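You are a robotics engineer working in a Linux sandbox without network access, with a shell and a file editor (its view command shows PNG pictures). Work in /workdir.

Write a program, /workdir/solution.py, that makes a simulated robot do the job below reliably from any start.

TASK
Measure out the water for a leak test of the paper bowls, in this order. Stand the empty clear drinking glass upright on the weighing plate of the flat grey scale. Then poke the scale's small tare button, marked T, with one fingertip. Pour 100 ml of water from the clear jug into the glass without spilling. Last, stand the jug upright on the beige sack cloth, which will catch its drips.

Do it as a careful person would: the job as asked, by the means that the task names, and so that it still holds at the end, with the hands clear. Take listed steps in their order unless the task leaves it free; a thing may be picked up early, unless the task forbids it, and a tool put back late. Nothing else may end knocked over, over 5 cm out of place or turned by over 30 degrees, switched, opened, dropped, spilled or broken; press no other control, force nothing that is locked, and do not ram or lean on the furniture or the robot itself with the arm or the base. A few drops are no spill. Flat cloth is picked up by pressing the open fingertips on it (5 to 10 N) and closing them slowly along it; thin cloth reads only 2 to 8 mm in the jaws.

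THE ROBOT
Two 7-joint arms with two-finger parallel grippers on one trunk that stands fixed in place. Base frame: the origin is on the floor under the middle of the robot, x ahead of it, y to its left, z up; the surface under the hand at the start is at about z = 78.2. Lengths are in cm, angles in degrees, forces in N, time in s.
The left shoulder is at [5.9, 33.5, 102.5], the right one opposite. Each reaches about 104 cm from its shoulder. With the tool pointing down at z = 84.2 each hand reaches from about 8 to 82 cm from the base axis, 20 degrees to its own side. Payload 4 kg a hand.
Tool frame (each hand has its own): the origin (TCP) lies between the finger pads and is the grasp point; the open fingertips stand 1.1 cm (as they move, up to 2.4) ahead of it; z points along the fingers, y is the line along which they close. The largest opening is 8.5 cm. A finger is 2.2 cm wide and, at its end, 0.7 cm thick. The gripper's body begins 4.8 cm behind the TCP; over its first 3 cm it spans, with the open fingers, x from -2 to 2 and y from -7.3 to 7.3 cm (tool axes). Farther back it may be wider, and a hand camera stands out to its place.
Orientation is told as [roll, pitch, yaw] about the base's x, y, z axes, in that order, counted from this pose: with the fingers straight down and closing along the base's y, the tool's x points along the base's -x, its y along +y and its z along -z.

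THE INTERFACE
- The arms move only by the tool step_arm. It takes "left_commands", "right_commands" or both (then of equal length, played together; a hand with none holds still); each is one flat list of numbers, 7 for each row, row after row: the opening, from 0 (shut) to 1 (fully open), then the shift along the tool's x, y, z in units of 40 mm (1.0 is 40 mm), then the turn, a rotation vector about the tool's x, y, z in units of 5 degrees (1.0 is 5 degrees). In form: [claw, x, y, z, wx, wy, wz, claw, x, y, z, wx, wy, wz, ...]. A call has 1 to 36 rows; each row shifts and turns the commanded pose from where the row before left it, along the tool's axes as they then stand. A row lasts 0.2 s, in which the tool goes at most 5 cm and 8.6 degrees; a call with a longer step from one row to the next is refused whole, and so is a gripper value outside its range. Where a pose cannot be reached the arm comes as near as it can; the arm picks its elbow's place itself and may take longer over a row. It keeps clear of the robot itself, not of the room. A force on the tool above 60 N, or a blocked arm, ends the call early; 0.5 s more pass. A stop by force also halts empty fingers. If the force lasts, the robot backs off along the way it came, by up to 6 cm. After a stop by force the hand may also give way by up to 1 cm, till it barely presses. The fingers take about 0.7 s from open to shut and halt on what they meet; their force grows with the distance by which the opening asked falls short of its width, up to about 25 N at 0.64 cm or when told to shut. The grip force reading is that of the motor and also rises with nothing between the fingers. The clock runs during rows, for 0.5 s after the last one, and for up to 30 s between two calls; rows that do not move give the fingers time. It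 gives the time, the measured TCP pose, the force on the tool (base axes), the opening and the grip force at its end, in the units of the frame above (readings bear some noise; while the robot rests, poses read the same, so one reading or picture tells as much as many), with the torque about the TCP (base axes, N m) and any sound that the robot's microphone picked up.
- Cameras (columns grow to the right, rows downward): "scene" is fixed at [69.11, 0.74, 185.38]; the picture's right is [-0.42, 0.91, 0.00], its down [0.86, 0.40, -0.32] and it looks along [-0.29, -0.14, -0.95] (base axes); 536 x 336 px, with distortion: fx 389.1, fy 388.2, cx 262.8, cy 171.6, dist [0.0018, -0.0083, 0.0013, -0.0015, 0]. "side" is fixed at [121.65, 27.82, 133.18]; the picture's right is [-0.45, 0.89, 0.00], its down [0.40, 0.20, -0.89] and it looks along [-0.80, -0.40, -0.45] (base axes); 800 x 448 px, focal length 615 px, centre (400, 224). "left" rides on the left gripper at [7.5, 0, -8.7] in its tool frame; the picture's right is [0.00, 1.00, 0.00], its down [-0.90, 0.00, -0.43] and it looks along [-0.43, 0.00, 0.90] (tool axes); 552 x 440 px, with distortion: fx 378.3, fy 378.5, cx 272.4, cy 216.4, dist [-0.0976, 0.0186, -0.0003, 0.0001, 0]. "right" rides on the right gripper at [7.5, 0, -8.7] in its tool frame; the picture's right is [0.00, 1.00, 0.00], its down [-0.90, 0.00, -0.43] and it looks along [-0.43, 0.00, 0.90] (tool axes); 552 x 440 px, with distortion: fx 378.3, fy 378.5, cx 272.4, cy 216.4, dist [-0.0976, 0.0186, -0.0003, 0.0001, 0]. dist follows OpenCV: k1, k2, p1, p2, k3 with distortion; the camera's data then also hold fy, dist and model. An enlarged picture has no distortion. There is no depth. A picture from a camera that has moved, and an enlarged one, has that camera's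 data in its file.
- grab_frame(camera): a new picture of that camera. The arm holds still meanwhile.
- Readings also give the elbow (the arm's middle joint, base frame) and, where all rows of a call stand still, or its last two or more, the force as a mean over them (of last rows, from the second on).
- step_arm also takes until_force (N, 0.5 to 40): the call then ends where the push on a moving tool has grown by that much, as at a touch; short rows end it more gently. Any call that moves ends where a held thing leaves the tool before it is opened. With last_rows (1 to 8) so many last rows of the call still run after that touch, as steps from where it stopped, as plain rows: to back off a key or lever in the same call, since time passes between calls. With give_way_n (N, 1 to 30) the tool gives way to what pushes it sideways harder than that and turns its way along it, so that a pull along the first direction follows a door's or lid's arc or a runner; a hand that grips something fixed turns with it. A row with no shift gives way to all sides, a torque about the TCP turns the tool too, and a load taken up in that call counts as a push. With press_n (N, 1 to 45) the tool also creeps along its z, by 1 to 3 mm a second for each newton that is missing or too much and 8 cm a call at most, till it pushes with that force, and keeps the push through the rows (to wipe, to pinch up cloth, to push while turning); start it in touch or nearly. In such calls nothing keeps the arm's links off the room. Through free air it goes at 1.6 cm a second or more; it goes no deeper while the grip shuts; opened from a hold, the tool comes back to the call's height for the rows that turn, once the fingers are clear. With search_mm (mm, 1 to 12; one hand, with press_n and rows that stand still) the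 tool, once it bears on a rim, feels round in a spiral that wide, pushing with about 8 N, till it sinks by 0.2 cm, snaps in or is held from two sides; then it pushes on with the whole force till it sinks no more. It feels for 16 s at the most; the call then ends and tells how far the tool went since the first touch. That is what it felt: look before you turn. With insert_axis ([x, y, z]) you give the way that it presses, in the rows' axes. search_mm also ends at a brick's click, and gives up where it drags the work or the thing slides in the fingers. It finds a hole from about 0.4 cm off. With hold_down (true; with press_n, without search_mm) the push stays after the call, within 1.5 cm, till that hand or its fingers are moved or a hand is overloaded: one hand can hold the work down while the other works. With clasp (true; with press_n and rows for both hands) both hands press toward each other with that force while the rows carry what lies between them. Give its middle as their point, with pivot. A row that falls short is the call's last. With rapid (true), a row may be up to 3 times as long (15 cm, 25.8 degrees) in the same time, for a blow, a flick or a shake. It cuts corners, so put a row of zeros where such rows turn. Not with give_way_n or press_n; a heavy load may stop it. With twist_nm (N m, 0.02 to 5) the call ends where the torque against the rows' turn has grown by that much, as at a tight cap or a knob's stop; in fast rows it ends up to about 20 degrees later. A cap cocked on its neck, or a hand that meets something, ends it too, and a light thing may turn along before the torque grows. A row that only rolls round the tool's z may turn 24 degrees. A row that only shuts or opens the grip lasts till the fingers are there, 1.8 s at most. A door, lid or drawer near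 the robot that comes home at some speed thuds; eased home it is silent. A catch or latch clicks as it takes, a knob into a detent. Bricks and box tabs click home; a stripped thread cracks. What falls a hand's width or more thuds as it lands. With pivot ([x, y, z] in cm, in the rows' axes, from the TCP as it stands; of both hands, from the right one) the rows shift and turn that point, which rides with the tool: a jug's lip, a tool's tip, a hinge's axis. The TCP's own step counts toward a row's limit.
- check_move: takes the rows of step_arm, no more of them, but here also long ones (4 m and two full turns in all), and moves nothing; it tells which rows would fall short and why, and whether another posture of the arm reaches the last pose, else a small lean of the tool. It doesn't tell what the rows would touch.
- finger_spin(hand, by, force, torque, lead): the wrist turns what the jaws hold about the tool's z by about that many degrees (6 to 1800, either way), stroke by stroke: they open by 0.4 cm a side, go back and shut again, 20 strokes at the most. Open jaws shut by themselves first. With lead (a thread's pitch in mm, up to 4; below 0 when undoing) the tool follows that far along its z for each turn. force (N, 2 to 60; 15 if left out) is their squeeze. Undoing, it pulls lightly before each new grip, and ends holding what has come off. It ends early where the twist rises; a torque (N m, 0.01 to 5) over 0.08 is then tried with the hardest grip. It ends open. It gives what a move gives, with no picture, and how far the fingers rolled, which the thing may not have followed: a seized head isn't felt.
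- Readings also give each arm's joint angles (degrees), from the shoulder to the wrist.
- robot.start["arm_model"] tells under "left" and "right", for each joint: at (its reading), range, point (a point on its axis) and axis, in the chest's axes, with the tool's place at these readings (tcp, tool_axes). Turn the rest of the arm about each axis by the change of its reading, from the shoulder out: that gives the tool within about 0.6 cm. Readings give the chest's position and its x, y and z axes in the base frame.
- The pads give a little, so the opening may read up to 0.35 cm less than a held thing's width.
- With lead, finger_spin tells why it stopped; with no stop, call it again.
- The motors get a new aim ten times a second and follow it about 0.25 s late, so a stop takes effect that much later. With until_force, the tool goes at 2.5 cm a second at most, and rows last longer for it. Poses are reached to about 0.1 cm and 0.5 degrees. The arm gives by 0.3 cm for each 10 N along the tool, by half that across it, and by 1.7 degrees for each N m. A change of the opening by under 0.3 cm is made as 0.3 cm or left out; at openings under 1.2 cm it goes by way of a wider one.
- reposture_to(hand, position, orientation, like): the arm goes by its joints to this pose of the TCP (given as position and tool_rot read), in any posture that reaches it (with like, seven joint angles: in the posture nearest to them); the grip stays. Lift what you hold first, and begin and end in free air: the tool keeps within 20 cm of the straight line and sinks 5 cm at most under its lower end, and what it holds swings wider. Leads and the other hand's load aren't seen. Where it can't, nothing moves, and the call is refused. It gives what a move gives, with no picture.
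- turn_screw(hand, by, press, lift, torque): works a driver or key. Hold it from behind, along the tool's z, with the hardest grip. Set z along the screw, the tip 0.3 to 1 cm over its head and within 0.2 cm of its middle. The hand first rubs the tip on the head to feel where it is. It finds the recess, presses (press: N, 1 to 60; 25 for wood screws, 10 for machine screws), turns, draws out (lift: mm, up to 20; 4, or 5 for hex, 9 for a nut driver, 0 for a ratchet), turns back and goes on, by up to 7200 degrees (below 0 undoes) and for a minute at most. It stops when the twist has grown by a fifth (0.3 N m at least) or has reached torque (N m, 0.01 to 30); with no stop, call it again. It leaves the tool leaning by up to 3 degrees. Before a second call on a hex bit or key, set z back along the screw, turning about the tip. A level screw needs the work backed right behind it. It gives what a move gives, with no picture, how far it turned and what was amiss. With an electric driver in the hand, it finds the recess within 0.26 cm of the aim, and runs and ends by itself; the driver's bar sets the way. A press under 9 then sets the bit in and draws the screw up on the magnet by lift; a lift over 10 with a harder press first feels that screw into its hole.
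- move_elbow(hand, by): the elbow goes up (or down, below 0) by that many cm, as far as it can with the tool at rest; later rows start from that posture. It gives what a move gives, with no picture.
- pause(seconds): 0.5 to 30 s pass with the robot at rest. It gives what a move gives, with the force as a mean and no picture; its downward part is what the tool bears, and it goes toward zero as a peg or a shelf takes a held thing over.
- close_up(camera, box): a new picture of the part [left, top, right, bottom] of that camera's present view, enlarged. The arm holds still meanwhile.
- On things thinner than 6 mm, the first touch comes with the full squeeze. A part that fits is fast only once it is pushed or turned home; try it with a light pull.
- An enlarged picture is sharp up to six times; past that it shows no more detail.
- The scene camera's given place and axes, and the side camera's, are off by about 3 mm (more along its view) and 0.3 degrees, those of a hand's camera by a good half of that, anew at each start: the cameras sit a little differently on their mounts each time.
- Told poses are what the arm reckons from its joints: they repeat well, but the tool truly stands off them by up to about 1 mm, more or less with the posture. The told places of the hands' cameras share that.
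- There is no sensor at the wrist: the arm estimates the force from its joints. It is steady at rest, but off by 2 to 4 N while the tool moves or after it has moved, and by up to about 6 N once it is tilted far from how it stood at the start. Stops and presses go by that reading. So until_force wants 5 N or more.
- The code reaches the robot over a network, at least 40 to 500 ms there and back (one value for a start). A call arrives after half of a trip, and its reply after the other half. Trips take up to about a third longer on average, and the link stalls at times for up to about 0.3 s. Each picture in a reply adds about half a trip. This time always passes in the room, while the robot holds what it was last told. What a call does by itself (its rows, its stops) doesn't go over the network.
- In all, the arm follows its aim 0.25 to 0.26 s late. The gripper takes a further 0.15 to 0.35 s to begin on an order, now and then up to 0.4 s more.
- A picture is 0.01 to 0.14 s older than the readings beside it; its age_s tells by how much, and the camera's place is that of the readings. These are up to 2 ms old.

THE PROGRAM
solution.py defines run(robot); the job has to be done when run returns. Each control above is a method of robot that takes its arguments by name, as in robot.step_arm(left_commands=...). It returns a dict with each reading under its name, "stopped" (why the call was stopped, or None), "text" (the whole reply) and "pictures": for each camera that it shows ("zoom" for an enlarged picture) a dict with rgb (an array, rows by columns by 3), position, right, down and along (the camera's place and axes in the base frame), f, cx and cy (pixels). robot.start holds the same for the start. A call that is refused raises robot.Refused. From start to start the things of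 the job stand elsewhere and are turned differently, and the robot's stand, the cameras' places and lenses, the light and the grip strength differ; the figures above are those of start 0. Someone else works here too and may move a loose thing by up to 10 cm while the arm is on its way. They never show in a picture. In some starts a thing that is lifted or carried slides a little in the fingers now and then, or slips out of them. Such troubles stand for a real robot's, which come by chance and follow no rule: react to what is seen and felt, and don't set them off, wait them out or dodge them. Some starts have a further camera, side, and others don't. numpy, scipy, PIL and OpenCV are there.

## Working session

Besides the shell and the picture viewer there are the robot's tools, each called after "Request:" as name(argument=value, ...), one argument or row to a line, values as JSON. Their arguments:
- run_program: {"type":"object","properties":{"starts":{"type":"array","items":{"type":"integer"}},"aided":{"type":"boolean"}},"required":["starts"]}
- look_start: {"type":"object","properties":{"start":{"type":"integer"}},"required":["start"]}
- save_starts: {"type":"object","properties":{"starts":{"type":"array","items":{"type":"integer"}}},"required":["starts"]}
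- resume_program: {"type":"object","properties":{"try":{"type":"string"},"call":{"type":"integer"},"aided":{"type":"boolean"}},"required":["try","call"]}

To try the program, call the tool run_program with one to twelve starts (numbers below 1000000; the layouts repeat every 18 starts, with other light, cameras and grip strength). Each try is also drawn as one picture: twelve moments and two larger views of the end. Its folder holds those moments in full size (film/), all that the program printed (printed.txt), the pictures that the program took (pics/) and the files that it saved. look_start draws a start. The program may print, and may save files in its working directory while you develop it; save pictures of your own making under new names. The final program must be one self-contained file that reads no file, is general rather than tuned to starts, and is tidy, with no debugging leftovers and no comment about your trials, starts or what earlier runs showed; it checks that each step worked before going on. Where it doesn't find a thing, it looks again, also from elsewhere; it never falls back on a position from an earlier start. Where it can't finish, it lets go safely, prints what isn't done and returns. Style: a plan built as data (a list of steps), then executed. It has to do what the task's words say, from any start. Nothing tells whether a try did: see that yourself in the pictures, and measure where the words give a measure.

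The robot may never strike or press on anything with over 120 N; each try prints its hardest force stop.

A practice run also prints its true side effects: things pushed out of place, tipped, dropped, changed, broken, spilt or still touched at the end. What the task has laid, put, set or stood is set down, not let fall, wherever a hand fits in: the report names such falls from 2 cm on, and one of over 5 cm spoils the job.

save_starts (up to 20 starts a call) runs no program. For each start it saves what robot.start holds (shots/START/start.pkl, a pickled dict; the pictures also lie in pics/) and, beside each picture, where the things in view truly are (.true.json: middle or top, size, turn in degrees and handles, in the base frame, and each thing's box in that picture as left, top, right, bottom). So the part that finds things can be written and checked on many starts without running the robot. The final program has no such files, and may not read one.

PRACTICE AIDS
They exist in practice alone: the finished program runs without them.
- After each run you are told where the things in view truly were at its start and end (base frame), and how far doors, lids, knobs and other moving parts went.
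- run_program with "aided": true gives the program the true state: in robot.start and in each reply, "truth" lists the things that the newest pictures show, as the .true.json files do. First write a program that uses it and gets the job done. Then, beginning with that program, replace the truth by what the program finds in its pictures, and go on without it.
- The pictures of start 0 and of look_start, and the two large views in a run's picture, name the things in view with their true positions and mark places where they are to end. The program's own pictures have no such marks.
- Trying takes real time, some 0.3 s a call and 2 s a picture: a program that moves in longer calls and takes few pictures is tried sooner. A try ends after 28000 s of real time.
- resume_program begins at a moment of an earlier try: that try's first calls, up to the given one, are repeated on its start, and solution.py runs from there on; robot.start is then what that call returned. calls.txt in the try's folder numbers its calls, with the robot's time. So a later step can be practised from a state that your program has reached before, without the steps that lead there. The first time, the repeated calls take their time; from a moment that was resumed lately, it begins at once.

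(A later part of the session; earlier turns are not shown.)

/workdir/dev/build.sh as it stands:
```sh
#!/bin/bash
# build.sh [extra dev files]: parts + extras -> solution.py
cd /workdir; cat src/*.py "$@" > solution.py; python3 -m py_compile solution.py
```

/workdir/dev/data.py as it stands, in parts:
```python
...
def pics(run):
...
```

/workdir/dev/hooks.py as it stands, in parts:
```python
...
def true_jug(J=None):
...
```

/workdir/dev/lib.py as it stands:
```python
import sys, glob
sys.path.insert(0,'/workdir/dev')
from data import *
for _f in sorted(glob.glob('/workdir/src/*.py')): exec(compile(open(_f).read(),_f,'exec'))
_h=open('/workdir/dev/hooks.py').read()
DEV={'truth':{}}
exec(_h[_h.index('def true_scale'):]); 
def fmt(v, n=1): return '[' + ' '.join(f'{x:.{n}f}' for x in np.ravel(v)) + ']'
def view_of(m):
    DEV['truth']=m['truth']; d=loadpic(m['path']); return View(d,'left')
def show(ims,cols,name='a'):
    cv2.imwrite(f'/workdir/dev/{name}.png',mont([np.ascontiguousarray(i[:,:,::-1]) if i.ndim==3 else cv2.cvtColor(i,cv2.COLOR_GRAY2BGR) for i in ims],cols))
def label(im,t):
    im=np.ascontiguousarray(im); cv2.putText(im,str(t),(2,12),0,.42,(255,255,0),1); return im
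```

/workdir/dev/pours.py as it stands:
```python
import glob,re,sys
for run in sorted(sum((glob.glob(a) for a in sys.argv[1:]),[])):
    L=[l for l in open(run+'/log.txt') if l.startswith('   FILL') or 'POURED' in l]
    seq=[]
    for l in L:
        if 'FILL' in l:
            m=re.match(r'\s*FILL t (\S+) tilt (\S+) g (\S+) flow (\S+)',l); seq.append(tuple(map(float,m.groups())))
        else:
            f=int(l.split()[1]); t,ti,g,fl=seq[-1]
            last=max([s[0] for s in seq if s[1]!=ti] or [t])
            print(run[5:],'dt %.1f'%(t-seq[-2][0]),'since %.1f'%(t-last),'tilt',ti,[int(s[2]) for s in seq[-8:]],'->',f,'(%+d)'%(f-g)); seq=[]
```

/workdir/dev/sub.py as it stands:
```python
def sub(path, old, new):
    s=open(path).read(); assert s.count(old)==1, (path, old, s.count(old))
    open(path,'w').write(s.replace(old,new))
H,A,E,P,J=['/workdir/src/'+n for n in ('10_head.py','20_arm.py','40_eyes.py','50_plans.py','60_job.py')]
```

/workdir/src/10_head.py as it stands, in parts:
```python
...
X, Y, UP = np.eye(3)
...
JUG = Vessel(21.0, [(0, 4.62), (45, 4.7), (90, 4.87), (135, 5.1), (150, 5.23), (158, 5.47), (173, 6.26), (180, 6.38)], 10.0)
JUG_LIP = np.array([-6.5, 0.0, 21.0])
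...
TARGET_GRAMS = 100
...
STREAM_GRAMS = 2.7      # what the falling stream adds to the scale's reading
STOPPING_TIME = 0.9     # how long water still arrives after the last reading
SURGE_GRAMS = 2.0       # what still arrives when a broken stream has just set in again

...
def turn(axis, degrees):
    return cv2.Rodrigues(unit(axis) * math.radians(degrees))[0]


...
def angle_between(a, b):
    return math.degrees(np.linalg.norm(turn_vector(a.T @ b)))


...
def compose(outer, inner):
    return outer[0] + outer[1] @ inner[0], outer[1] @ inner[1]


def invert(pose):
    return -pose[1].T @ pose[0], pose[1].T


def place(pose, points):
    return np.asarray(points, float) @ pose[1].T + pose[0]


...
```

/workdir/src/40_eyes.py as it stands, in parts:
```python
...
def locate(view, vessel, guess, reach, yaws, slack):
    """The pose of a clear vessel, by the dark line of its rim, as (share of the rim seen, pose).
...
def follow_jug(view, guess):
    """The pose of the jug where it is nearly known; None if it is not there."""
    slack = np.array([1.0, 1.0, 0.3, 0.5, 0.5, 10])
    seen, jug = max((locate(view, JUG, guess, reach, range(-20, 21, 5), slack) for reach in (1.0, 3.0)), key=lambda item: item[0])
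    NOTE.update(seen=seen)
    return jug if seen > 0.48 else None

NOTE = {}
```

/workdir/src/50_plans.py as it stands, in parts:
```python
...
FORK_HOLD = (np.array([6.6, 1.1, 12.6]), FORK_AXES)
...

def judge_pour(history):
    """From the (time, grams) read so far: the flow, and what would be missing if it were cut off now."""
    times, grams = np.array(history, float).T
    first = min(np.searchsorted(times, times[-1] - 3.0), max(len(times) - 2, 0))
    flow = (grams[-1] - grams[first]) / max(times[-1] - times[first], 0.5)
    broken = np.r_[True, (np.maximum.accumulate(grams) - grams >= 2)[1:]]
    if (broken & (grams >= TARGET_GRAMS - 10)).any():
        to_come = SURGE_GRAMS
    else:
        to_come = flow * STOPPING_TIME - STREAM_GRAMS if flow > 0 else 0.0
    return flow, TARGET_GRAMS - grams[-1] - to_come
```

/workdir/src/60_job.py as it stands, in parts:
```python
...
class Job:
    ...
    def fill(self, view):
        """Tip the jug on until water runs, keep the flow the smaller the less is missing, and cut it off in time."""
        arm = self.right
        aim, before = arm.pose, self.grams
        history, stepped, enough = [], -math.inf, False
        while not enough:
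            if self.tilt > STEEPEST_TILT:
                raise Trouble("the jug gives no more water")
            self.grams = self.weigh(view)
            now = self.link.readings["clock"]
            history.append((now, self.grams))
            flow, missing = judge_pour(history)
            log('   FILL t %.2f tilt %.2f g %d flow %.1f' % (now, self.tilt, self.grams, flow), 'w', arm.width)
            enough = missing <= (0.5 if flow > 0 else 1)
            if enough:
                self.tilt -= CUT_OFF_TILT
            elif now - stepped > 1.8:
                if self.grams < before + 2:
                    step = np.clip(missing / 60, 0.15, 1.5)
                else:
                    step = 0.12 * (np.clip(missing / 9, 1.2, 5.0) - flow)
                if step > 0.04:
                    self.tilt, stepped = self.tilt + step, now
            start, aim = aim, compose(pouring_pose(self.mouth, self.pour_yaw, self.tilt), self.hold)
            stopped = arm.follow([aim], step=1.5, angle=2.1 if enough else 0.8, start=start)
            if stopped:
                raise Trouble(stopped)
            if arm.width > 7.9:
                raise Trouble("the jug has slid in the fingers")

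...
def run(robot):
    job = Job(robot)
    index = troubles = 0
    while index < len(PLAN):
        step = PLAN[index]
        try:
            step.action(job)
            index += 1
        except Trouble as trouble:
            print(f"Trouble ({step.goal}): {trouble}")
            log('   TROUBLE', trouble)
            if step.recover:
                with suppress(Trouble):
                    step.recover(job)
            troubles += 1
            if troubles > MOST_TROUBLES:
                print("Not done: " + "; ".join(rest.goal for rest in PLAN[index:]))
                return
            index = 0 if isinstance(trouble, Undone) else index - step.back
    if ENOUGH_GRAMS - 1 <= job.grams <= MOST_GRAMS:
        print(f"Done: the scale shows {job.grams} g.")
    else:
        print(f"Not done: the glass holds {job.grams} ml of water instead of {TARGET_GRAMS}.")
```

Request:
run_program(
  starts=[203,208,213,214,215],
  aided=true,
)

```text
start 203: the program ran to its end; ended at 414 s after 312 calls; force stops 0; side effects: none; picture: runs/029_start203/film.png
truly, at the start (base frame, cm): tumbler middle [44.8, 24.3, 82.8], turned 146.0 degrees; kitchen scale pan top [43.3, 5.0, 80.0], turned -90.0 degrees; kitchen scale tare button middle [32.9, -0.5, 80.1], slid to -0.0 (shut 0.0, open 0.2); water jug middle [45.5, -37.7, 88.7], turned 87.0 degrees; sack cloth middle [80.7, -20.9, 79.0], its own corners [[69.3, 10.0, 78.3], [54.2, -34.8, 78.5], [91.3, -52.5, 79.4], [107.5, -4.9, 78.8]], 94% lying open; kitchen scale middle [41.5, 5.0, 79.1], turned -90.0 degrees; paper offcut middle [61.3, 26.8, 78.7], turned -89.0 degrees; paper offcut middle [64.6, 24.4, 78.5], turned -86.0 degrees; paper offcut middle [60.2, 32.3, 78.5], turned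 -90.0 degrees; long paper trimming middle [63.6, 31.0, 79.2], its own corners [[56.8, 36.6, 79.0], [60.0, 32.0, 79.6], [71.0, 26.0, 78.5], [57.9, 37.5, 78.9]], 100% lying open; paper offcut middle [65.1, 28.7, 78.7], turned -90.0 degrees; paper offcut middle [62.4, 33.0, 78.7], turned -90.0 degrees; paper offcut middle [63.4, 32.4, 78.9], turned -89.0 degrees; paper offcut middle [62.0, 36.6, 80.9], turned -99.0 degrees; paper offcut middle [70.4, 31.3, 80.6], turned -90.0 degrees
truly, at the end (base frame, cm): tumbler middle [43.6, 4.7, 84.6], turned 146.0 degrees; kitchen scale pan top [43.3, 5.0, 80.0], turned -90.0 degrees; kitchen scale tare button middle [32.9, -0.5, 80.1], slid to -0.0 (shut 0.0, open 0.2); water jug middle [76.9, -19.9, 88.8], turned -61.0 degrees; sack cloth middle [80.4, -21.1, 78.8], its own corners [[69.3, 10.0, 78.3], [53.6, -36.2, 78.5], [91.3, -52.4, 79.5], [107.6, -4.9, 78.8]], 96% lying open; kitchen scale middle [41.5, 5.0, 79.1], turned -90.0 degrees
truly, parts that move: kitchen scale tare button slides from 0 (shut) to 2 (open) mm: -0 at the start, -0 to 2 on the way, -0 at the end
Trouble (stand the glass on the weighing plate): the glass is not where it was
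Trouble (pour 100 ml into the glass): injected at 42
Done: the scale shows 100 g.

start 208: the program ran to its end; ended at 423 s after 325 calls; force stops 0; side effects: none; picture: runs/029_start208/film.png
truly, at the start (base frame, cm): tumbler middle [34.0, 35.2, 82.8], turned -155.0 degrees; kitchen scale pan top [43.3, 10.0, 80.0], turned -90.0 degrees; kitchen scale tare button middle [32.9, 4.5, 80.1], slid to -0.0 (shut 0.0, open 0.2); water jug middle [46.6, -32.0, 88.7], turned 96.0 degrees; sack cloth middle [80.7, -15.9, 79.0], its own corners [[69.3, 15.0, 78.3], [54.2, -29.8, 78.5], [91.3, -47.5, 79.4], [107.5, 0.1, 78.8]], 94% lying open; kitchen scale middle [41.5, 10.0, 79.1], turned -90.0 degrees; paper offcut middle [61.3, 31.8, 78.7], turned -89.0 degrees; paper offcut middle [60.2, 37.3, 78.5], turned -90.0 degrees; paper offcut middle [64.6, 29.4, 78.5], turned -86.0 degrees; long paper trimming middle [63.6, 36.0, 79.2], its own corners [[56.8, 41.6, 79.0], [60.0, 37.0, 79.6], [71.0, 31.0, 78.5], [57.9, 42.5, 78.9]], 100% lying open; paper offcut middle [65.1, 33.7, 78.7], turned -90.0 degrees; paper offcut middle [62.4, 38.0, 78.7], turned -90.0 degrees; paper offcut middle [62.0, 41.6, 80.9], turned -99.0 degrees; paper offcut middle [63.4, 37.4, 78.9], turned -89.0 degrees
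truly, at the end (base frame, cm): tumbler middle [43.5, 9.9, 84.6], turned -154.0 degrees; kitchen scale pan top [43.3, 10.0, 80.0], turned -90.0 degrees; kitchen scale tare button middle [32.9, 4.5, 80.1], slid to -0.0 (shut 0.0, open 0.2); water jug middle [77.9, -13.2, 88.8], turned -46.0 degrees; sack cloth middle [80.4, -16.1, 78.8], its own corners [[69.4, 15.1, 78.3], [53.7, -31.2, 78.5], [91.3, -47.4, 79.5], [107.6, 0.1, 78.8]], 97% lying open; kitchen scale middle [41.5, 10.0, 79.1], turned -90.0 degrees
truly, parts that move: kitchen scale tare button slides from 0 (shut) to 2 (open) mm: -0 at the start, -0 to 1.9 on the way, -0 at the end
Trouble (turn the jug's handle to the hand): the right hand did not get there: stopped in row 8 (right hand): the force on the tool changed by as much as was asked; the commanded pose now lies on the row's line, as far along as the tool got
Trouble (stand the jug on the cloth): the cloth is not under the jug
Done: the scale shows 100 g.

start 213: the program ran to its end; ended at 393 s after 301 calls; force stops 0; side effects: none; picture: runs/029_start213/film.png
truly, at the start (base frame, cm): tumbler middle [42.1, 35.7, 82.8], turned 43.0 degrees; kitchen scale pan top [43.3, 5.0, 80.0], turned -90.0 degrees; kitchen scale tare button middle [32.9, -0.5, 80.1], slid to -0.0 (shut 0.0, open 0.2); water jug middle [42.0, -24.4, 88.7], turned 132.0 degrees; sack cloth middle [80.7, -20.9, 79.0], its own corners [[69.3, 10.0, 78.3], [54.2, -34.8, 78.5], [91.3, -52.5, 79.4], [107.5, -4.9, 78.8]], 94% lying open; kitchen scale middle [41.5, 5.0, 79.1], turned -90.0 degrees; paper offcut middle [61.3, 26.8, 78.7], turned -89.0 degrees; paper offcut middle [60.2, 32.3, 78.5], turned -90.0 degrees; paper offcut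 middle [64.6, 24.4, 78.5], turned -86.0 degrees; long paper trimming middle [63.6, 31.0, 79.2], its own corners [[56.8, 36.6, 79.0], [60.0, 32.0, 79.6], [71.0, 26.0, 78.5], [57.9, 37.5, 78.9]], 100% lying open; paper offcut middle [65.1, 28.7, 78.7], turned -90.0 degrees; paper offcut middle [62.4, 33.0, 78.7], turned -90.0 degrees; paper offcut middle [62.0, 36.6, 80.9], turned -99.0 degrees; paper offcut middle [63.4, 32.4, 78.9], turned -89.0 degrees; paper offcut middle [70.4, 31.3, 80.6], turned -90.0 degrees; paper offcut middle [61.6, 37.9, 78.4], turned -90.0 degrees
truly, at the end (base frame, cm): tumbler middle [43.5, 5.0, 84.6], turned 43.0 degrees; kitchen scale pan top [43.3, 5.0, 80.0], turned -90.0 degrees; kitchen scale tare button middle [32.9, -0.5, 80.1], slid to -0.0 (shut 0.0, open 0.2); water jug middle [77.4, -19.9, 88.8], turned -57.0 degrees; sack cloth middle [80.4, -21.1, 78.8], its own corners [[69.3, 10.0, 78.3], [53.6, -36.2, 78.5], [91.3, -52.4, 79.6], [107.6, -4.9, 78.8]], 96% lying open; kitchen scale middle [41.5, 5.0, 79.1], turned -90.0 degrees
truly, parts that move: kitchen scale tare button slides from 0 (shut) to 2 (open) mm: -0 at the start, -0 to 2 on the way, -0 at the end
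Trouble (pour 100 ml into the glass): injected at 42
Done: the scale shows 99 g.

start 214: the program ran to its end; ended at 661 s after 344 calls; force stops 0; side effects: none; picture: runs/029_start214/film.png
truly, at the start (base frame, cm): tumbler middle [48.4, 26.7, 82.8], turned 180.0 degrees; kitchen scale pan top [48.3, 10.0, 80.0], turned -90.0 degrees; kitchen scale tare button middle [37.9, 4.5, 80.1], slid to -0.0 (shut 0.0, open 0.2); water jug middle [41.4, -19.4, 88.7], turned -45.0 degrees; sack cloth middle [85.7, -15.9, 79.0], its own corners [[74.3, 15.0, 78.3], [59.2, -29.9, 78.5], [96.3, -47.5, 79.4], [112.5, 0.1, 78.8]], 94% lying open; kitchen scale middle [46.5, 10.0, 79.1], turned -90.0 degrees
truly, at the end (base frame, cm): tumbler middle [48.5, 9.9, 84.6], turned -180.0 degrees; kitchen scale pan top [48.3, 10.0, 80.0], turned -90.0 degrees; kitchen scale tare button middle [37.9, 4.5, 80.1], slid to -0.0 (shut 0.0, open 0.2); water jug middle [82.5, -16.1, 88.8], turned -72.0 degrees; sack cloth middle [85.4, -16.1, 78.8], its own corners [[74.3, 15.0, 78.3], [58.6, -31.2, 78.5], [96.3, -47.4, 79.5], [112.6, 0.1, 78.8]], 96% lying open; kitchen scale middle [46.5, 10.0, 79.1], turned -90.0 degrees; paper offcut middle [66.3, 31.8, 78.7], turned -89.0 degrees; paper offcut middle [65.2, 37.3, 78.5], turned -90.0 degrees
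truly, parts that move: kitchen scale tare button slides from 0 (shut) to 2 (open) mm: -0 at the start, -0 to 2 on the way, -0 at the end
Trouble (stand the jug on the cloth): the cloth is not under the jug
Trouble (take the jug by its handle): the jug is not where it was
Trouble (take the jug by its handle): the jug is not where it was
Trouble (take the jug by its handle): the jug is not where it was
Trouble (take the jug by its handle): the jug is not where it was
Trouble (take the jug by its handle): the jug is not where it was
Trouble (take the jug by its handle): the jug is not where it was
Trouble (take the jug by its handle): the jug is not where it was
Done: the scale shows 101 g.

start 215: the program ran to its end; ended at 439 s after 291 calls; force stops 0; side effects: none; picture: runs/029_start215/film.png
truly, at the start (base frame, cm): tumbler middle [48.6, 20.7, 82.8], turned -39.0 degrees; kitchen scale pan top [43.3, 5.0, 80.0], turned -90.0 degrees; kitchen scale tare button middle [32.9, -0.5, 80.1], slid to -0.0 (shut 0.0, open 0.2); water jug middle [41.3, -25.9, 88.7], turned -76.0 degrees; sack cloth middle [80.7, -20.9, 79.0], its own corners [[69.3, 10.1, 78.3], [54.2, -34.8, 78.5], [91.3, -52.5, 79.4], [107.5, -4.9, 78.8]], 94% lying open; kitchen scale middle [41.5, 5.0, 79.1], turned -90.0 degrees; paper offcut middle [61.3, 26.8, 78.7], turned -89.0 degrees; paper offcut middle [64.6, 24.5, 78.5], turned -86.0 degrees; paper offcut middle [60.2, 32.3, 78.5], turned -90.0 degrees; long paper trimming middle [63.6, 31.0, 79.2], its own corners [[56.8, 36.6, 79.0], [60.0, 32.0, 79.6], [71.0, 26.0, 78.5], [57.9, 37.5, 78.9]], 100% lying open; paper offcut middle [65.1, 28.7, 78.7], turned -90.0 degrees; paper offcut middle [62.3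, 33.0, 78.7], turned -90.0 degrees; paper offcut middle [63.4, 32.4, 78.9], turned -89.0 degrees; paper offcut middle [62.0, 36.6, 80.9], turned -99.0 degrees; paper offcut middle [70.4, 31.3, 80.6], turned -90.0 degrees; paper offcut middle [61.6, 37.9, 78.4], turned -90.0 degrees
truly, at the end (base frame, cm): tumbler middle [43.6, 4.9, 84.6], turned -40.0 degrees; kitchen scale pan top [43.3, 5.0, 80.0], turned -90.0 degrees; kitchen scale tare button middle [32.9, -0.5, 80.1], slid to -0.0 (shut 0.0, open 0.2); water jug middle [77.7, -15.7, 88.8], turned -54.0 degrees; sack cloth middle [80.4, -21.1, 78.8], its own corners [[69.4, 10.1, 78.3], [53.7, -36.2, 78.5], [91.4, -52.4, 79.6], [107.6, -4.9, 78.8]], 96% lying open; kitchen scale middle [41.5, 5.0, 79.1], turned -90.0 degrees
truly, parts that move: kitchen scale tare button slides from 0 (shut) to 2 (open) mm: -0 at the start, -0 to 2 on the way, -0 at the end
Trouble (stand the jug on the cloth): the cloth is not under the jug
Done: the scale shows 105 g.
```

```bash
cd /workdir; grep -n "EYE f\(ollow\|ind\)_jug\|TROUBLE\|VANT\|FAULT" runs/029_start214/log.txt | cut -c1-260 | sed 's/truehold.*true /true /' ; python3 dev/pours.py 'runs/029_*'; grep -h "FILL" runs/029_start215/log.txt | awk '{printf "%.1f/%.2f/%s ",$3,$5,$7}' | cut -c 400-
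```

```text
1:   VANTAGE [ 4  1 -1]
2:   FAULT {'kind': 1}
64:   EYE find_jug [-0.31 -0.19 -0.00][0.0 -0.0 -0.2] true [39.8 -17.8 78.2] ypr [-45.0 0.0 -0.0] strength=0.23 seen=0.71
66:   EYE find_jug [-0.30 -0.20 -0.00][-0.0 -0.0 0.0] true [39.8 -17.8 78.2] ypr [-45.0 0.0 -0.0] strength=0.27 seen=0.70
72:   EYE follow_jug [-0.26 -0.04 0.18][-0.2 0.4 7.6] lip [-0.63 -0.52 0.22] guess [-0.30 -0.20 -0.00][-0.0 -0.0 0.0] true [39.8 -17.8 78.2] ypr [-45.0 0.0 -0.0] strength=0.30 seen=0.87
75:   EYE follow_jug [-0.24 0.07 -0.01][0.2 0.2 -0.3] lip [-0.10 0.15 0.01] guess [-0.30 -0.20 -0.00][-0.0 -0.0 0.0] true [39.8 -17.8 78.2] ypr [-45.0 0.0 -0.0] strength=0.24 seen=0.62
91:   EYE find_jug [-0.30 -0.04 -0.00][0.0 -0.0 1.5] true [46.0 -16.7 78.2] ypr [-27.8 -0.0 -0.0] strength=0.30 seen=0.93
93:   EYE find_jug [-0.31 -0.06 -0.00][0.0 -0.0 1.4] true [46.0 -16.7 78.2] ypr [-27.8 -0.0 -0.0] strength=0.34 seen=0.93
101:   EYE follow_jug [0.17 0.07 -0.21][0.0 -0.1 -0.4] lip [0.18 0.02 -0.22] guess [-0.31 -0.06 -0.00][0.0 -0.0 1.4] true [46.0 -16.7 78.2] ypr [-27.8 -0.0 -0.0] strength=0.28 seen=0.78
107:   EYE follow_jug [-0.03 -0.07 -0.07][-1.5 -0.2 -2.8] lip [0.25 0.76 -0.09] guess [-0.13 0.02 0.17][-1.3 0.1 -1.2] true [46.1 -16.6 82.1] ypr [-24.9 -1.5 1.3] strength=0.29 seen=0.82
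119:   EYE follow_jug [-0.34 -0.14 0.01][-0.3 0.8 -3.6] lip [0.05 0.39 0.06] guess [-0.29 0.38 0.29][0.3 1.0 -1.2] true [68.9 2.1 84.5] ypr [-17.0 -24.7 -1.7] strength=0.31 seen=0.82
123:   EYE follow_jug [-0.39 -0.10 -0.04][-0.7 0.6 -0.6] lip [-0.07 0.25 -0.09] guess [-0.35 0.21 0.26][-0.4 0.9 -1.2] true [68.7 2.9 85.6] ypr [-14.9 -42.5 -2.1] strength=0.31 seen=0.87
305:   TROUBLE the cloth is not under the jug
317:   EYE find_jug [-0.28 -0.01 -0.00][-0.0 -0.0 2.7] true [45.7 -16.9 78.2] ypr [-21.9 0.0 -0.0] strength=0.30 seen=0.92
319:   EYE find_jug [-0.30 -0.03 -0.00][-0.0 -0.0 1.8] true [45.7 -16.9 78.2] ypr [-21.9 0.0 -0.0] strength=0.33 seen=0.94
327:   EYE follow_jug [0.02 0.21 -0.01][-0.1 -0.0 20.9] lip [-0.37 -2.09 -0.00] guess [-0.30 -0.03 -0.00][-0.0 -0.0 1.8] true [45.7 -16.9 78.2] ypr [-21.9 0.0 -0.0] strength=0.22 seen=0.61
328:   TROUBLE the jug is not where it was
337:   EYE find_jug [-0.26 -0.03 -0.00][-0.0 -0.0 1.8] true [45.7 -16.9 78.2] ypr [-21.9 0.0 -0.0] strength=0.30 seen=0.89
339:   EYE find_jug [-0.29 -0.05 -0.00][-0.0 -0.0 1.7] true [45.7 -16.9 78.2] ypr [-21.9 0.0 -0.0] strength=0.34 seen=0.92
347:   EYE follow_jug [-0.03 0.20 0.08][-0.2 -0.0 21.1] lip [-0.41 -2.07 0.08] guess [-0.29 -0.05 -0.00][-0.0 -0.0 1.7] true [45.7 -16.9 78.2] ypr [-21.9 0.0 -0.0] strength=0.22 seen=0.58
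348:   TROUBLE the jug is not where it was
357:   EYE find_jug [-0.26 -0.06 -0.00][-0.0 -0.0 2.1] true [45.7 -16.9 78.2] ypr [-21.9 0.0 -0.0] strength=0.30 seen=0.92
359:   EYE find_jug [-0.28 -0.08 -0.00][-0.0 -0.0 2.0] true [45.7 -16.9 78.2] ypr [-21.9 0.0 -0.0] strength=0.34 seen=0.92
367:   EYE follow_jug [0.01 0.21 0.02][-0.1 -0.0 21.3] lip [-0.38 -2.13 0.01] guess [-0.28 -0.08 -0.00][-0.0 -0.0 2.0] true [45.7 -16.9 78.2] ypr [-21.9 0.0 -0.0] strength=0.22 seen=0.59
368:   TROUBLE the jug is not where it was
377:   EYE find_jug [-0.26 -0.04 -0.00][-0.0 -0.0 1.8] true [45.7 -16.9 78.2] ypr [-21.9 0.0 -0.0] strength=0.30 seen=0.91
379:   EYE find_jug [-0.27 -0.06 -0.00][-0.0 -0.0 1.7] true [45.7 -16.9 78.2] ypr [-21.9 0.0 -0.0] strength=0.33 seen=0.93
387:   EYE follow_jug [-0.04 0.22 0.04][-0.1 0.0 21.8] lip [-0.41 -2.15 0.04] guess [-0.27 -0.06 -0.00][-0.0 -0.0 1.7] true [45.7 -16.9 78.2] ypr [-21.9 0.0 -0.0] strength=0.23 seen=0.61
388:   TROUBLE the jug is not where it was
397:   EYE find_jug [-0.27 -0.01 -0.00][-0.0 -0.0 1.5] true [45.7 -16.9 78.2] ypr [-21.9 0.0 -0.0] strength=0.30 seen=0.93
399:   EYE find_jug [-0.28 -0.04 -0.00][-0.0 -0.0 1.8] true [45.7 -16.9 78.2] ypr [-21.9 0.0 -0.0] strength=0.34 seen=0.93
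407:   EYE follow_jug [-0.02 0.22 0.02][-0.1 -0.0 20.8] lip [-0.40 -2.05 0.02] guess [-0.28 -0.04 -0.00][-0.0 -0.0 1.8] true [45.7 -16.9 78.2] ypr [-21.9 0.0 -0.0] strength=0.22 seen=0.59
408:   TROUBLE the jug is not where it was
417:   EYE find_jug [-0.26 -0.02 -0.00][-0.0 -0.0 1.7] true [45.7 -16.9 78.2] ypr [-21.9 0.0 -0.0] strength=0.30 seen=0.93
419:   EYE find_jug [-0.29 -0.03 -0.00][-0.0 -0.0 1.7] true [45.7 -16.9 78.2] ypr [-21.9 0.0 -0.0] strength=0.34 seen=0.93
427:   EYE follow_jug [-0.04 0.23 0.05][-0.1 0.0 21.1] lip [-0.41 -2.07 0.06] guess [-0.29 -0.03 -0.00][-0.0 -0.0 1.7] true [45.7 -16.9 78.2] ypr [-21.9 0.0 -0.0] strength=0.22 seen=0.57
428:   TROUBLE the jug is not where it was
437:   EYE find_jug [-0.28 -0.01 -0.00][-0.0 -0.0 1.4] true [45.7 -16.9 78.2] ypr [-21.9 0.0 -0.0] strength=0.31 seen=0.91
439:   EYE find_jug [-0.29 -0.03 -0.00][-0.0 -0.0 1.7] true [45.7 -16.9 78.2] ypr [-21.9 0.0 -0.0] strength=0.34 seen=0.94
447:   EYE follow_jug [-0.00 0.22 -0.00][-0.1 -0.0 21.2] lip [-0.38 -2.12 -0.00] guess [-0.29 -0.03 -0.00][-0.0 -0.0 1.7] true [45.7 -16.9 78.2] ypr [-21.9 0.0 -0.0] strength=0.22 seen=0.61
448:   TROUBLE the jug is not where it was
457:   EYE find_jug [-0.30 -0.01 -0.00][-0.0 -0.0 2.2] true [45.7 -16.9 78.2] ypr [-21.9 0.0 -0.0] strength=0.30 seen=0.91
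459:   EYE find_jug [-0.30 -0.04 -0.00][-0.0 -0.0 1.5] true [45.7 -16.9 78.2] ypr [-21.9 0.0 -0.0] strength=0.34 seen=0.93
467:   EYE follow_jug [0.16 0.01 -0.23][-0.1 -0.0 -1.2] lip [0.22 0.10 -0.23] guess [-0.30 -0.04 -0.00][-0.0 -0.0 1.5] true [45.7 -16.9 78.2] ypr [-21.9 0.0 -0.0] strength=0.25 seen=0.69
473:   EYE follow_jug [-0.12 -0.04 -0.19][-0.4 0.5 -1.9] lip [0.15 0.30 -0.13] guess [-0.24 0.22 0.21][-0.6 0.6 -2.4] true [45.9 -17.0 82.0] ypr [-18.1 -1.6 0.7] strength=0.25 seen=0.73
496:   EYE follow_jug [0.25 0.03 -0.14][-0.2 -0.6 -0.5] lip [0.16 0.00 -0.21] guess [0.13 0.35 -0.11][0.0 -0.2 -3.4] true [81.8 -14.0 78.3] ypr [-72.0 0.2 0.0] strength=0.39 seen=1.00
029_start203 dt 1.1 since 12.4 tilt 71.51 [94, 95, 97, 98, 99, 100, 101, 102] -> 100 (-2)
029_start208 dt 1.0 since 2.1 tilt 71.14 [97, 98, 99, 99, 100, 101, 101, 102] -> 100 (-2)
029_start213 dt 1.1 since 4.3 tilt 71.36 [92, 92, 93, 91, 91, 93, 96, 98] -> 99 (+1)
029_start214 dt 1.8 since 8.6 tilt 72.08 [83, 86, 87, 89, 95, 98, 100, 102] -> 101 (-1)
029_start215 dt 1.6 since 3.1 tilt 71.55 [94, 96, 97, 98, 98, 98, 98, 102] -> 105 (+3)
6.00/0 236.7/66.00/0 238.4/67.50/0 240.0/67.50/0 241.7/69.00/3 243.3/69.00/13 244.8/69.00/18 246.4/69.20/22 247.9/69.20/27 249.5/69.40/29 251.1/69.40/31 252.6/69.85/34 254.1/69.85/41 255.6/70.05/45 257.2/70.05/48 258.7/70.43/52 260.3/70.43/61 261.8/70.43/66 263.3/70.47/68 264.9/70.47/70 266.4/70.75/72 267.9/70.75/77 269.4/70.75/80 271.0/70.75/82 272.5/70.86/83 274.1/70.86/85 275.6/70.93/86 277.1/70.93/87 278.6/71.05/89 280.2/71.05/90 281.7/71.14/87 283.2/71.14/90 284.8/71.28/91 286.4/71.28/93 287.9/71.28/94 289.4/71.34/96 290.9/71.34/97 292.4/71.34/98 294.0/71.41/98 295.5/71.41/98 297.0/71.55/98 298.6/71.55/102 
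```

```bash
cd /workdir/dev && python3 - <<'E'
from sub import *
s=open(P).read()
s=s[:s.index('\n\ndef judge_pour')]
s+='''

def flow_of(history):
    """Grams a second over the last three seconds of a list of (time, grams)."""
    now, grams = history[-1]
    then, grams_then = next(entry for entry in history if entry[0] > now - 3.0 or entry in history[-2:])
    return (grams - grams_then) / max(now - then, 0.5)
'''
open(P,'w').write(s)
sub(J,'''            flow, missing = judge_pour(history)
''','''            flow = flow_of(history)
            stalled = stalled or (flow <= 0 and self.grams >= TARGET_GRAMS - 10)
            missing = TARGET_GRAMS - self.grams - (SURGE_GRAMS if stalled else flow * STOPPING_TIME - STREAM_GRAMS)
''')
sub(J,'history, stepped, enough = [], -math.inf, False','history, stepped, stalled, enough = [], -math.inf, False, False')
sub(J,'np.clip(missing / 9, 1.2, 5.0)','np.clip(missing / 9, 1.5, 5.0)')
sub(H,'when a broken stream has just set in again','when a stalled stream has just set in again')
s=open(J).read()
import re
s,n=re.subn(r' +self\.vantages\.rotate\(\)\n','',s); print(n)
open(J,'w').write(s)
sub(J,'''            troubles += 1
''','''            job.vantages.rotate()
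            troubles += 1
''')
E
cat > x.py <<'E'
from lib import *
from multiprocessing import Pool
runs=sorted(os.path.basename(r) for r in glob.glob('/workdir/runs/02[2-9]_*') if os.path.exists(r+'/pics.json'))
ms=[]
for r in runs:
    ms+=[m for m in pics(r) if ('see_jug' in m['who'] and m['name']=='close_up') or m['who']=='turn_jug']
print(len(ms))
SL=np.array([1.0,1.0,0.3,0.5,0.5,10])
def f(m):
    v=view_of(m); tj=true_jug()
    rng=np.random.default_rng(m['n'])
    tool=(np.array(m['right'][0]),np.array(m['right'][1]))
    g=compose(tool,invert(FORK_HOLD)) if 'measure_hold' in m['who'] else compose(tj,(np.r_[rng.normal(0,.3,2),0],turn(UP,rng.normal(0,2))))
    out=[]
    for reach,yaws in ((3.0,range(-20,21,5)),(1.0,range(-20,21,5)),(1.0,[0]),(3.0,[0])):
        seen,p=locate(v,JUG,g,reach,yaws,SL)
        out.append((seen,NOTE['strength'],np.linalg.norm(place(p,JUG_LIP)-place(tj,JUG_LIP)),angle_between(p[1],tj[1])))
    return m['run'],m['n'],m['who'],out
with Pool(2) as P: R=P.map(f,ms)
A=np.array([r[3] for r in R])
for k in range(4): print(k,'seen min %.2f p5 %.2f'%(A[:,k,0].min(),np.percentile(A[:,k,0],5)),'lip mean %.2f max %.2f'%(A[:,k,2].mean(),A[:,k,2].max()),'n>1.5',(A[:,k,2]>1.5).sum(),'ang max %.1f'%A[:,k,3].max())
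for pair in ((0,2),(0,1)):
  for key in (0,1):
    B=np.array([max((a[k] for k in pair),key=lambda x:x[key]) for a in A]); print(pair,key,'seen min %.2f'%B[:,0].min(),'lip mean %.2f max %.2f'%(B[:,2].mean(),B[:,2].max()),(B[:,2]>1.5).sum(),'ang max %.1f'%B[:,3].max())
for r in R:
    if max(o[2] for o in r[3])>1.45 or max(o[3] for o in r[3])>7: print(r[:3],' | '.join('%.2f %.2f lip %.2f ang %.1f'%o for o in r[3]))
E
time python3 x.py
```

```text
3
235
0 seen min 0.40 p5 0.59 lip mean 0.58 max 3.21 n>1.5 16 ang max 22.0
1 seen min 0.53 p5 0.61 lip mean 0.52 max 2.21 n>1.5 12 ang max 22.0
2 seen min 0.53 p5 0.63 lip mean 0.43 max 1.38 n>1.5 0 ang max 10.3
3 seen min 0.31 p5 0.62 lip mean 0.46 max 2.99 n>1.5 3 ang max 10.3
(0, 2) 0 seen min 0.55 lip mean 0.44 max 1.49 0 ang max 13.3
(0, 2) 1 seen min 0.55 lip mean 0.44 max 2.09 1 ang max 18.8
(0, 1) 0 seen min 0.53 lip mean 0.52 max 2.21 11 ang max 22.0
(0, 1) 1 seen min 0.53 lip mean 0.52 max 2.21 11 ang max 22.0
('027_start200', 68, 'turn_jug') 0.78 0.27 lip 1.49 ang 11.3 | 0.78 0.27 lip 1.49 ang 11.3 | 0.78 0.27 lip 0.61 ang 6.6 | 0.78 0.27 lip 0.61 ang 6.6
('027_start203', 185, 'take_jug>see_jug') 0.53 0.20 lip 1.74 ang 15.5 | 0.53 0.20 lip 1.74 ang 15.5 | 0.59 0.22 lip 0.30 ang 1.1 | 0.59 0.22 lip 0.30 ang 1.1
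('027_start203', 241, 'turn_jug') 0.73 0.28 lip 2.09 ang 18.8 | 0.73 0.28 lip 2.09 ang 18.8 | 0.74 0.28 lip 0.38 ang 2.6 | 0.74 0.28 lip 0.38 ang 2.6
('027_start207', 53, 'turn_jug') 0.73 0.27 lip 1.84 ang 17.4 | 0.73 0.27 lip 1.84 ang 17.4 | 0.77 0.27 lip 1.08 ang 10.3 | 0.77 0.27 lip 1.08 ang 10.3
('028_start203', 87, 'pour>measure_hold>see_jug') 0.43 0.16 lip 3.17 ang 18.5 | 0.81 0.31 lip 0.47 ang 1.3 | 0.82 0.31 lip 0.47 ang 1.1 | 0.82 0.31 lip 0.47 ang 1.1
('028_start203', 89, 'pour>measure_hold>see_jug') 0.43 0.16 lip 3.21 ang 18.7 | 0.80 0.30 lip 0.48 ang 1.2 | 0.80 0.30 lip 0.48 ang 1.1 | 0.80 0.30 lip 0.48 ang 1.1
('029_start203', 102, '_mh2>measure_hold>see_jug') 0.40 0.16 lip 3.20 ang 19.0 | 0.80 0.31 lip 0.44 ang 1.4 | 0.80 0.31 lip 0.44 ang 1.4 | 0.39 0.17 lip 2.99 ang 8.1
('029_start203', 137, '_mh2>measure_hold>see_jug') 0.41 0.15 lip 2.86 ang 16.7 | 0.81 0.31 lip 0.44 ang 1.6 | 0.81 0.31 lip 0.44 ang 1.6 | 0.81 0.31 lip 0.44 ang 1.6
('029_start208', 78, 'turn_jug') 0.84 0.33 lip 1.67 ang 15.2 | 0.84 0.33 lip 1.67 ang 15.2 | 0.85 0.33 lip 0.40 ang 1.0 | 0.85 0.33 lip 0.40 ang 1.0
('029_start208', 301, '_mh2>measure_hold>see_jug') 0.75 0.26 lip 1.10 ang 13.3 | 0.75 0.26 lip 1.10 ang 13.3 | 0.72 0.26 lip 0.96 ang 4.8 | 0.31 0.11 lip 2.94 ang 2.1
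('029_start213', 55, 'turn_jug') 0.82 0.30 lip 1.11 ang 10.8 | 0.80 0.30 lip 1.62 ang 15.6 | 0.79 0.30 lip 0.97 ang 9.5 | 0.79 0.30 lip 0.97 ang 9.5
('029_start214', 51, 'turn_jug') 0.87 0.30 lip 0.85 ang 7.6 | 0.87 0.30 lip 0.85 ang 7.6 | 0.87 0.30 lip 0.73 ang 6.4 | 0.87 0.30 lip 0.73 ang 6.4
('029_start214', 203, 'take_jug>see_jug') 0.60 0.22 lip 2.11 ang 20.9 | 0.60 0.22 lip 2.11 ang 20.9 | 0.68 0.25 lip 0.30 ang 0.9 | 0.68 0.25 lip 0.30 ang 0.9
('029_start214', 219, 'take_jug>see_jug') 0.59 0.22 lip 2.14 ang 21.4 | 0.59 0.22 lip 2.14 ang 21.4 | 0.68 0.25 lip 0.26 ang 0.9 | 0.68 0.25 lip 0.26 ang 0.9
('029_start214', 235, 'take_jug>see_jug') 0.58 0.22 lip 2.15 ang 21.2 | 0.58 0.22 lip 2.15 ang 21.2 | 0.71 0.25 lip 0.27 ang 0.9 | 0.71 0.25 lip 0.27 ang 0.9
('029_start214', 251, 'take_jug>see_jug') 0.61 0.23 lip 2.21 ang 22.0 | 0.61 0.23 lip 2.21 ang 22.0 | 0.72 0.26 lip 0.26 ang 0.8 | 0.72 0.26 lip 0.26 ang 0.8
('029_start214', 267, 'take_jug>see_jug') 0.60 0.22 lip 2.16 ang 21.5 | 0.60 0.22 lip 2.16 ang 21.5 | 0.71 0.25 lip 0.28 ang 0.8 | 0.71 0.25 lip 0.28 ang 0.8
('029_start214', 283, 'take_jug>see_jug') 0.57 0.22 lip 2.09 ang 20.9 | 0.57 0.22 lip 2.09 ang 20.9 | 0.67 0.24 lip 0.27 ang 0.9 | 0.67 0.24 lip 0.27 ang 0.9
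('029_start215', 54, 'turn_jug') 0.58 0.21 lip 2.08 ang 19.9 | 0.58 0.21 lip 2.08 ang 19.9 | 0.59 0.21 lip 0.29 ang 0.3 | 0.59 0.21 lip 0.29 ang 0.3
('029_start215', 87, '_mh2>measure_hold>see_jug') 0.44 0.17 lip 3.20 ang 18.5 | 0.81 0.31 lip 0.42 ang 1.4 | 0.82 0.31 lip 0.45 ang 1.3 | 0.42 0.18 lip 2.60 ang 7.7
real	0m31.888s
user	0m58.771s
sys	0m2.600s
```

```bash
cd /workdir/dev && python3 - <<'E'
from sub import *
sub(E,'''    seen, jug = max((locate(view, JUG, guess, reach, range(-20, 21, 5), slack) for reach in (1.0, 3.0)), key=lambda item: item[0])
''','''    fits = [locate(view, JUG, guess, reach, yaws, slack) for reach, yaws in ((1.0, [0]), (3.0, range(-20, 21, 5)))]
    seen, jug = max(fits, key=lambda item: item[0])
''')
E
cd /workdir && dev/build.sh dev/hooks.py dev/spy.py
```

```text
(no output)
```

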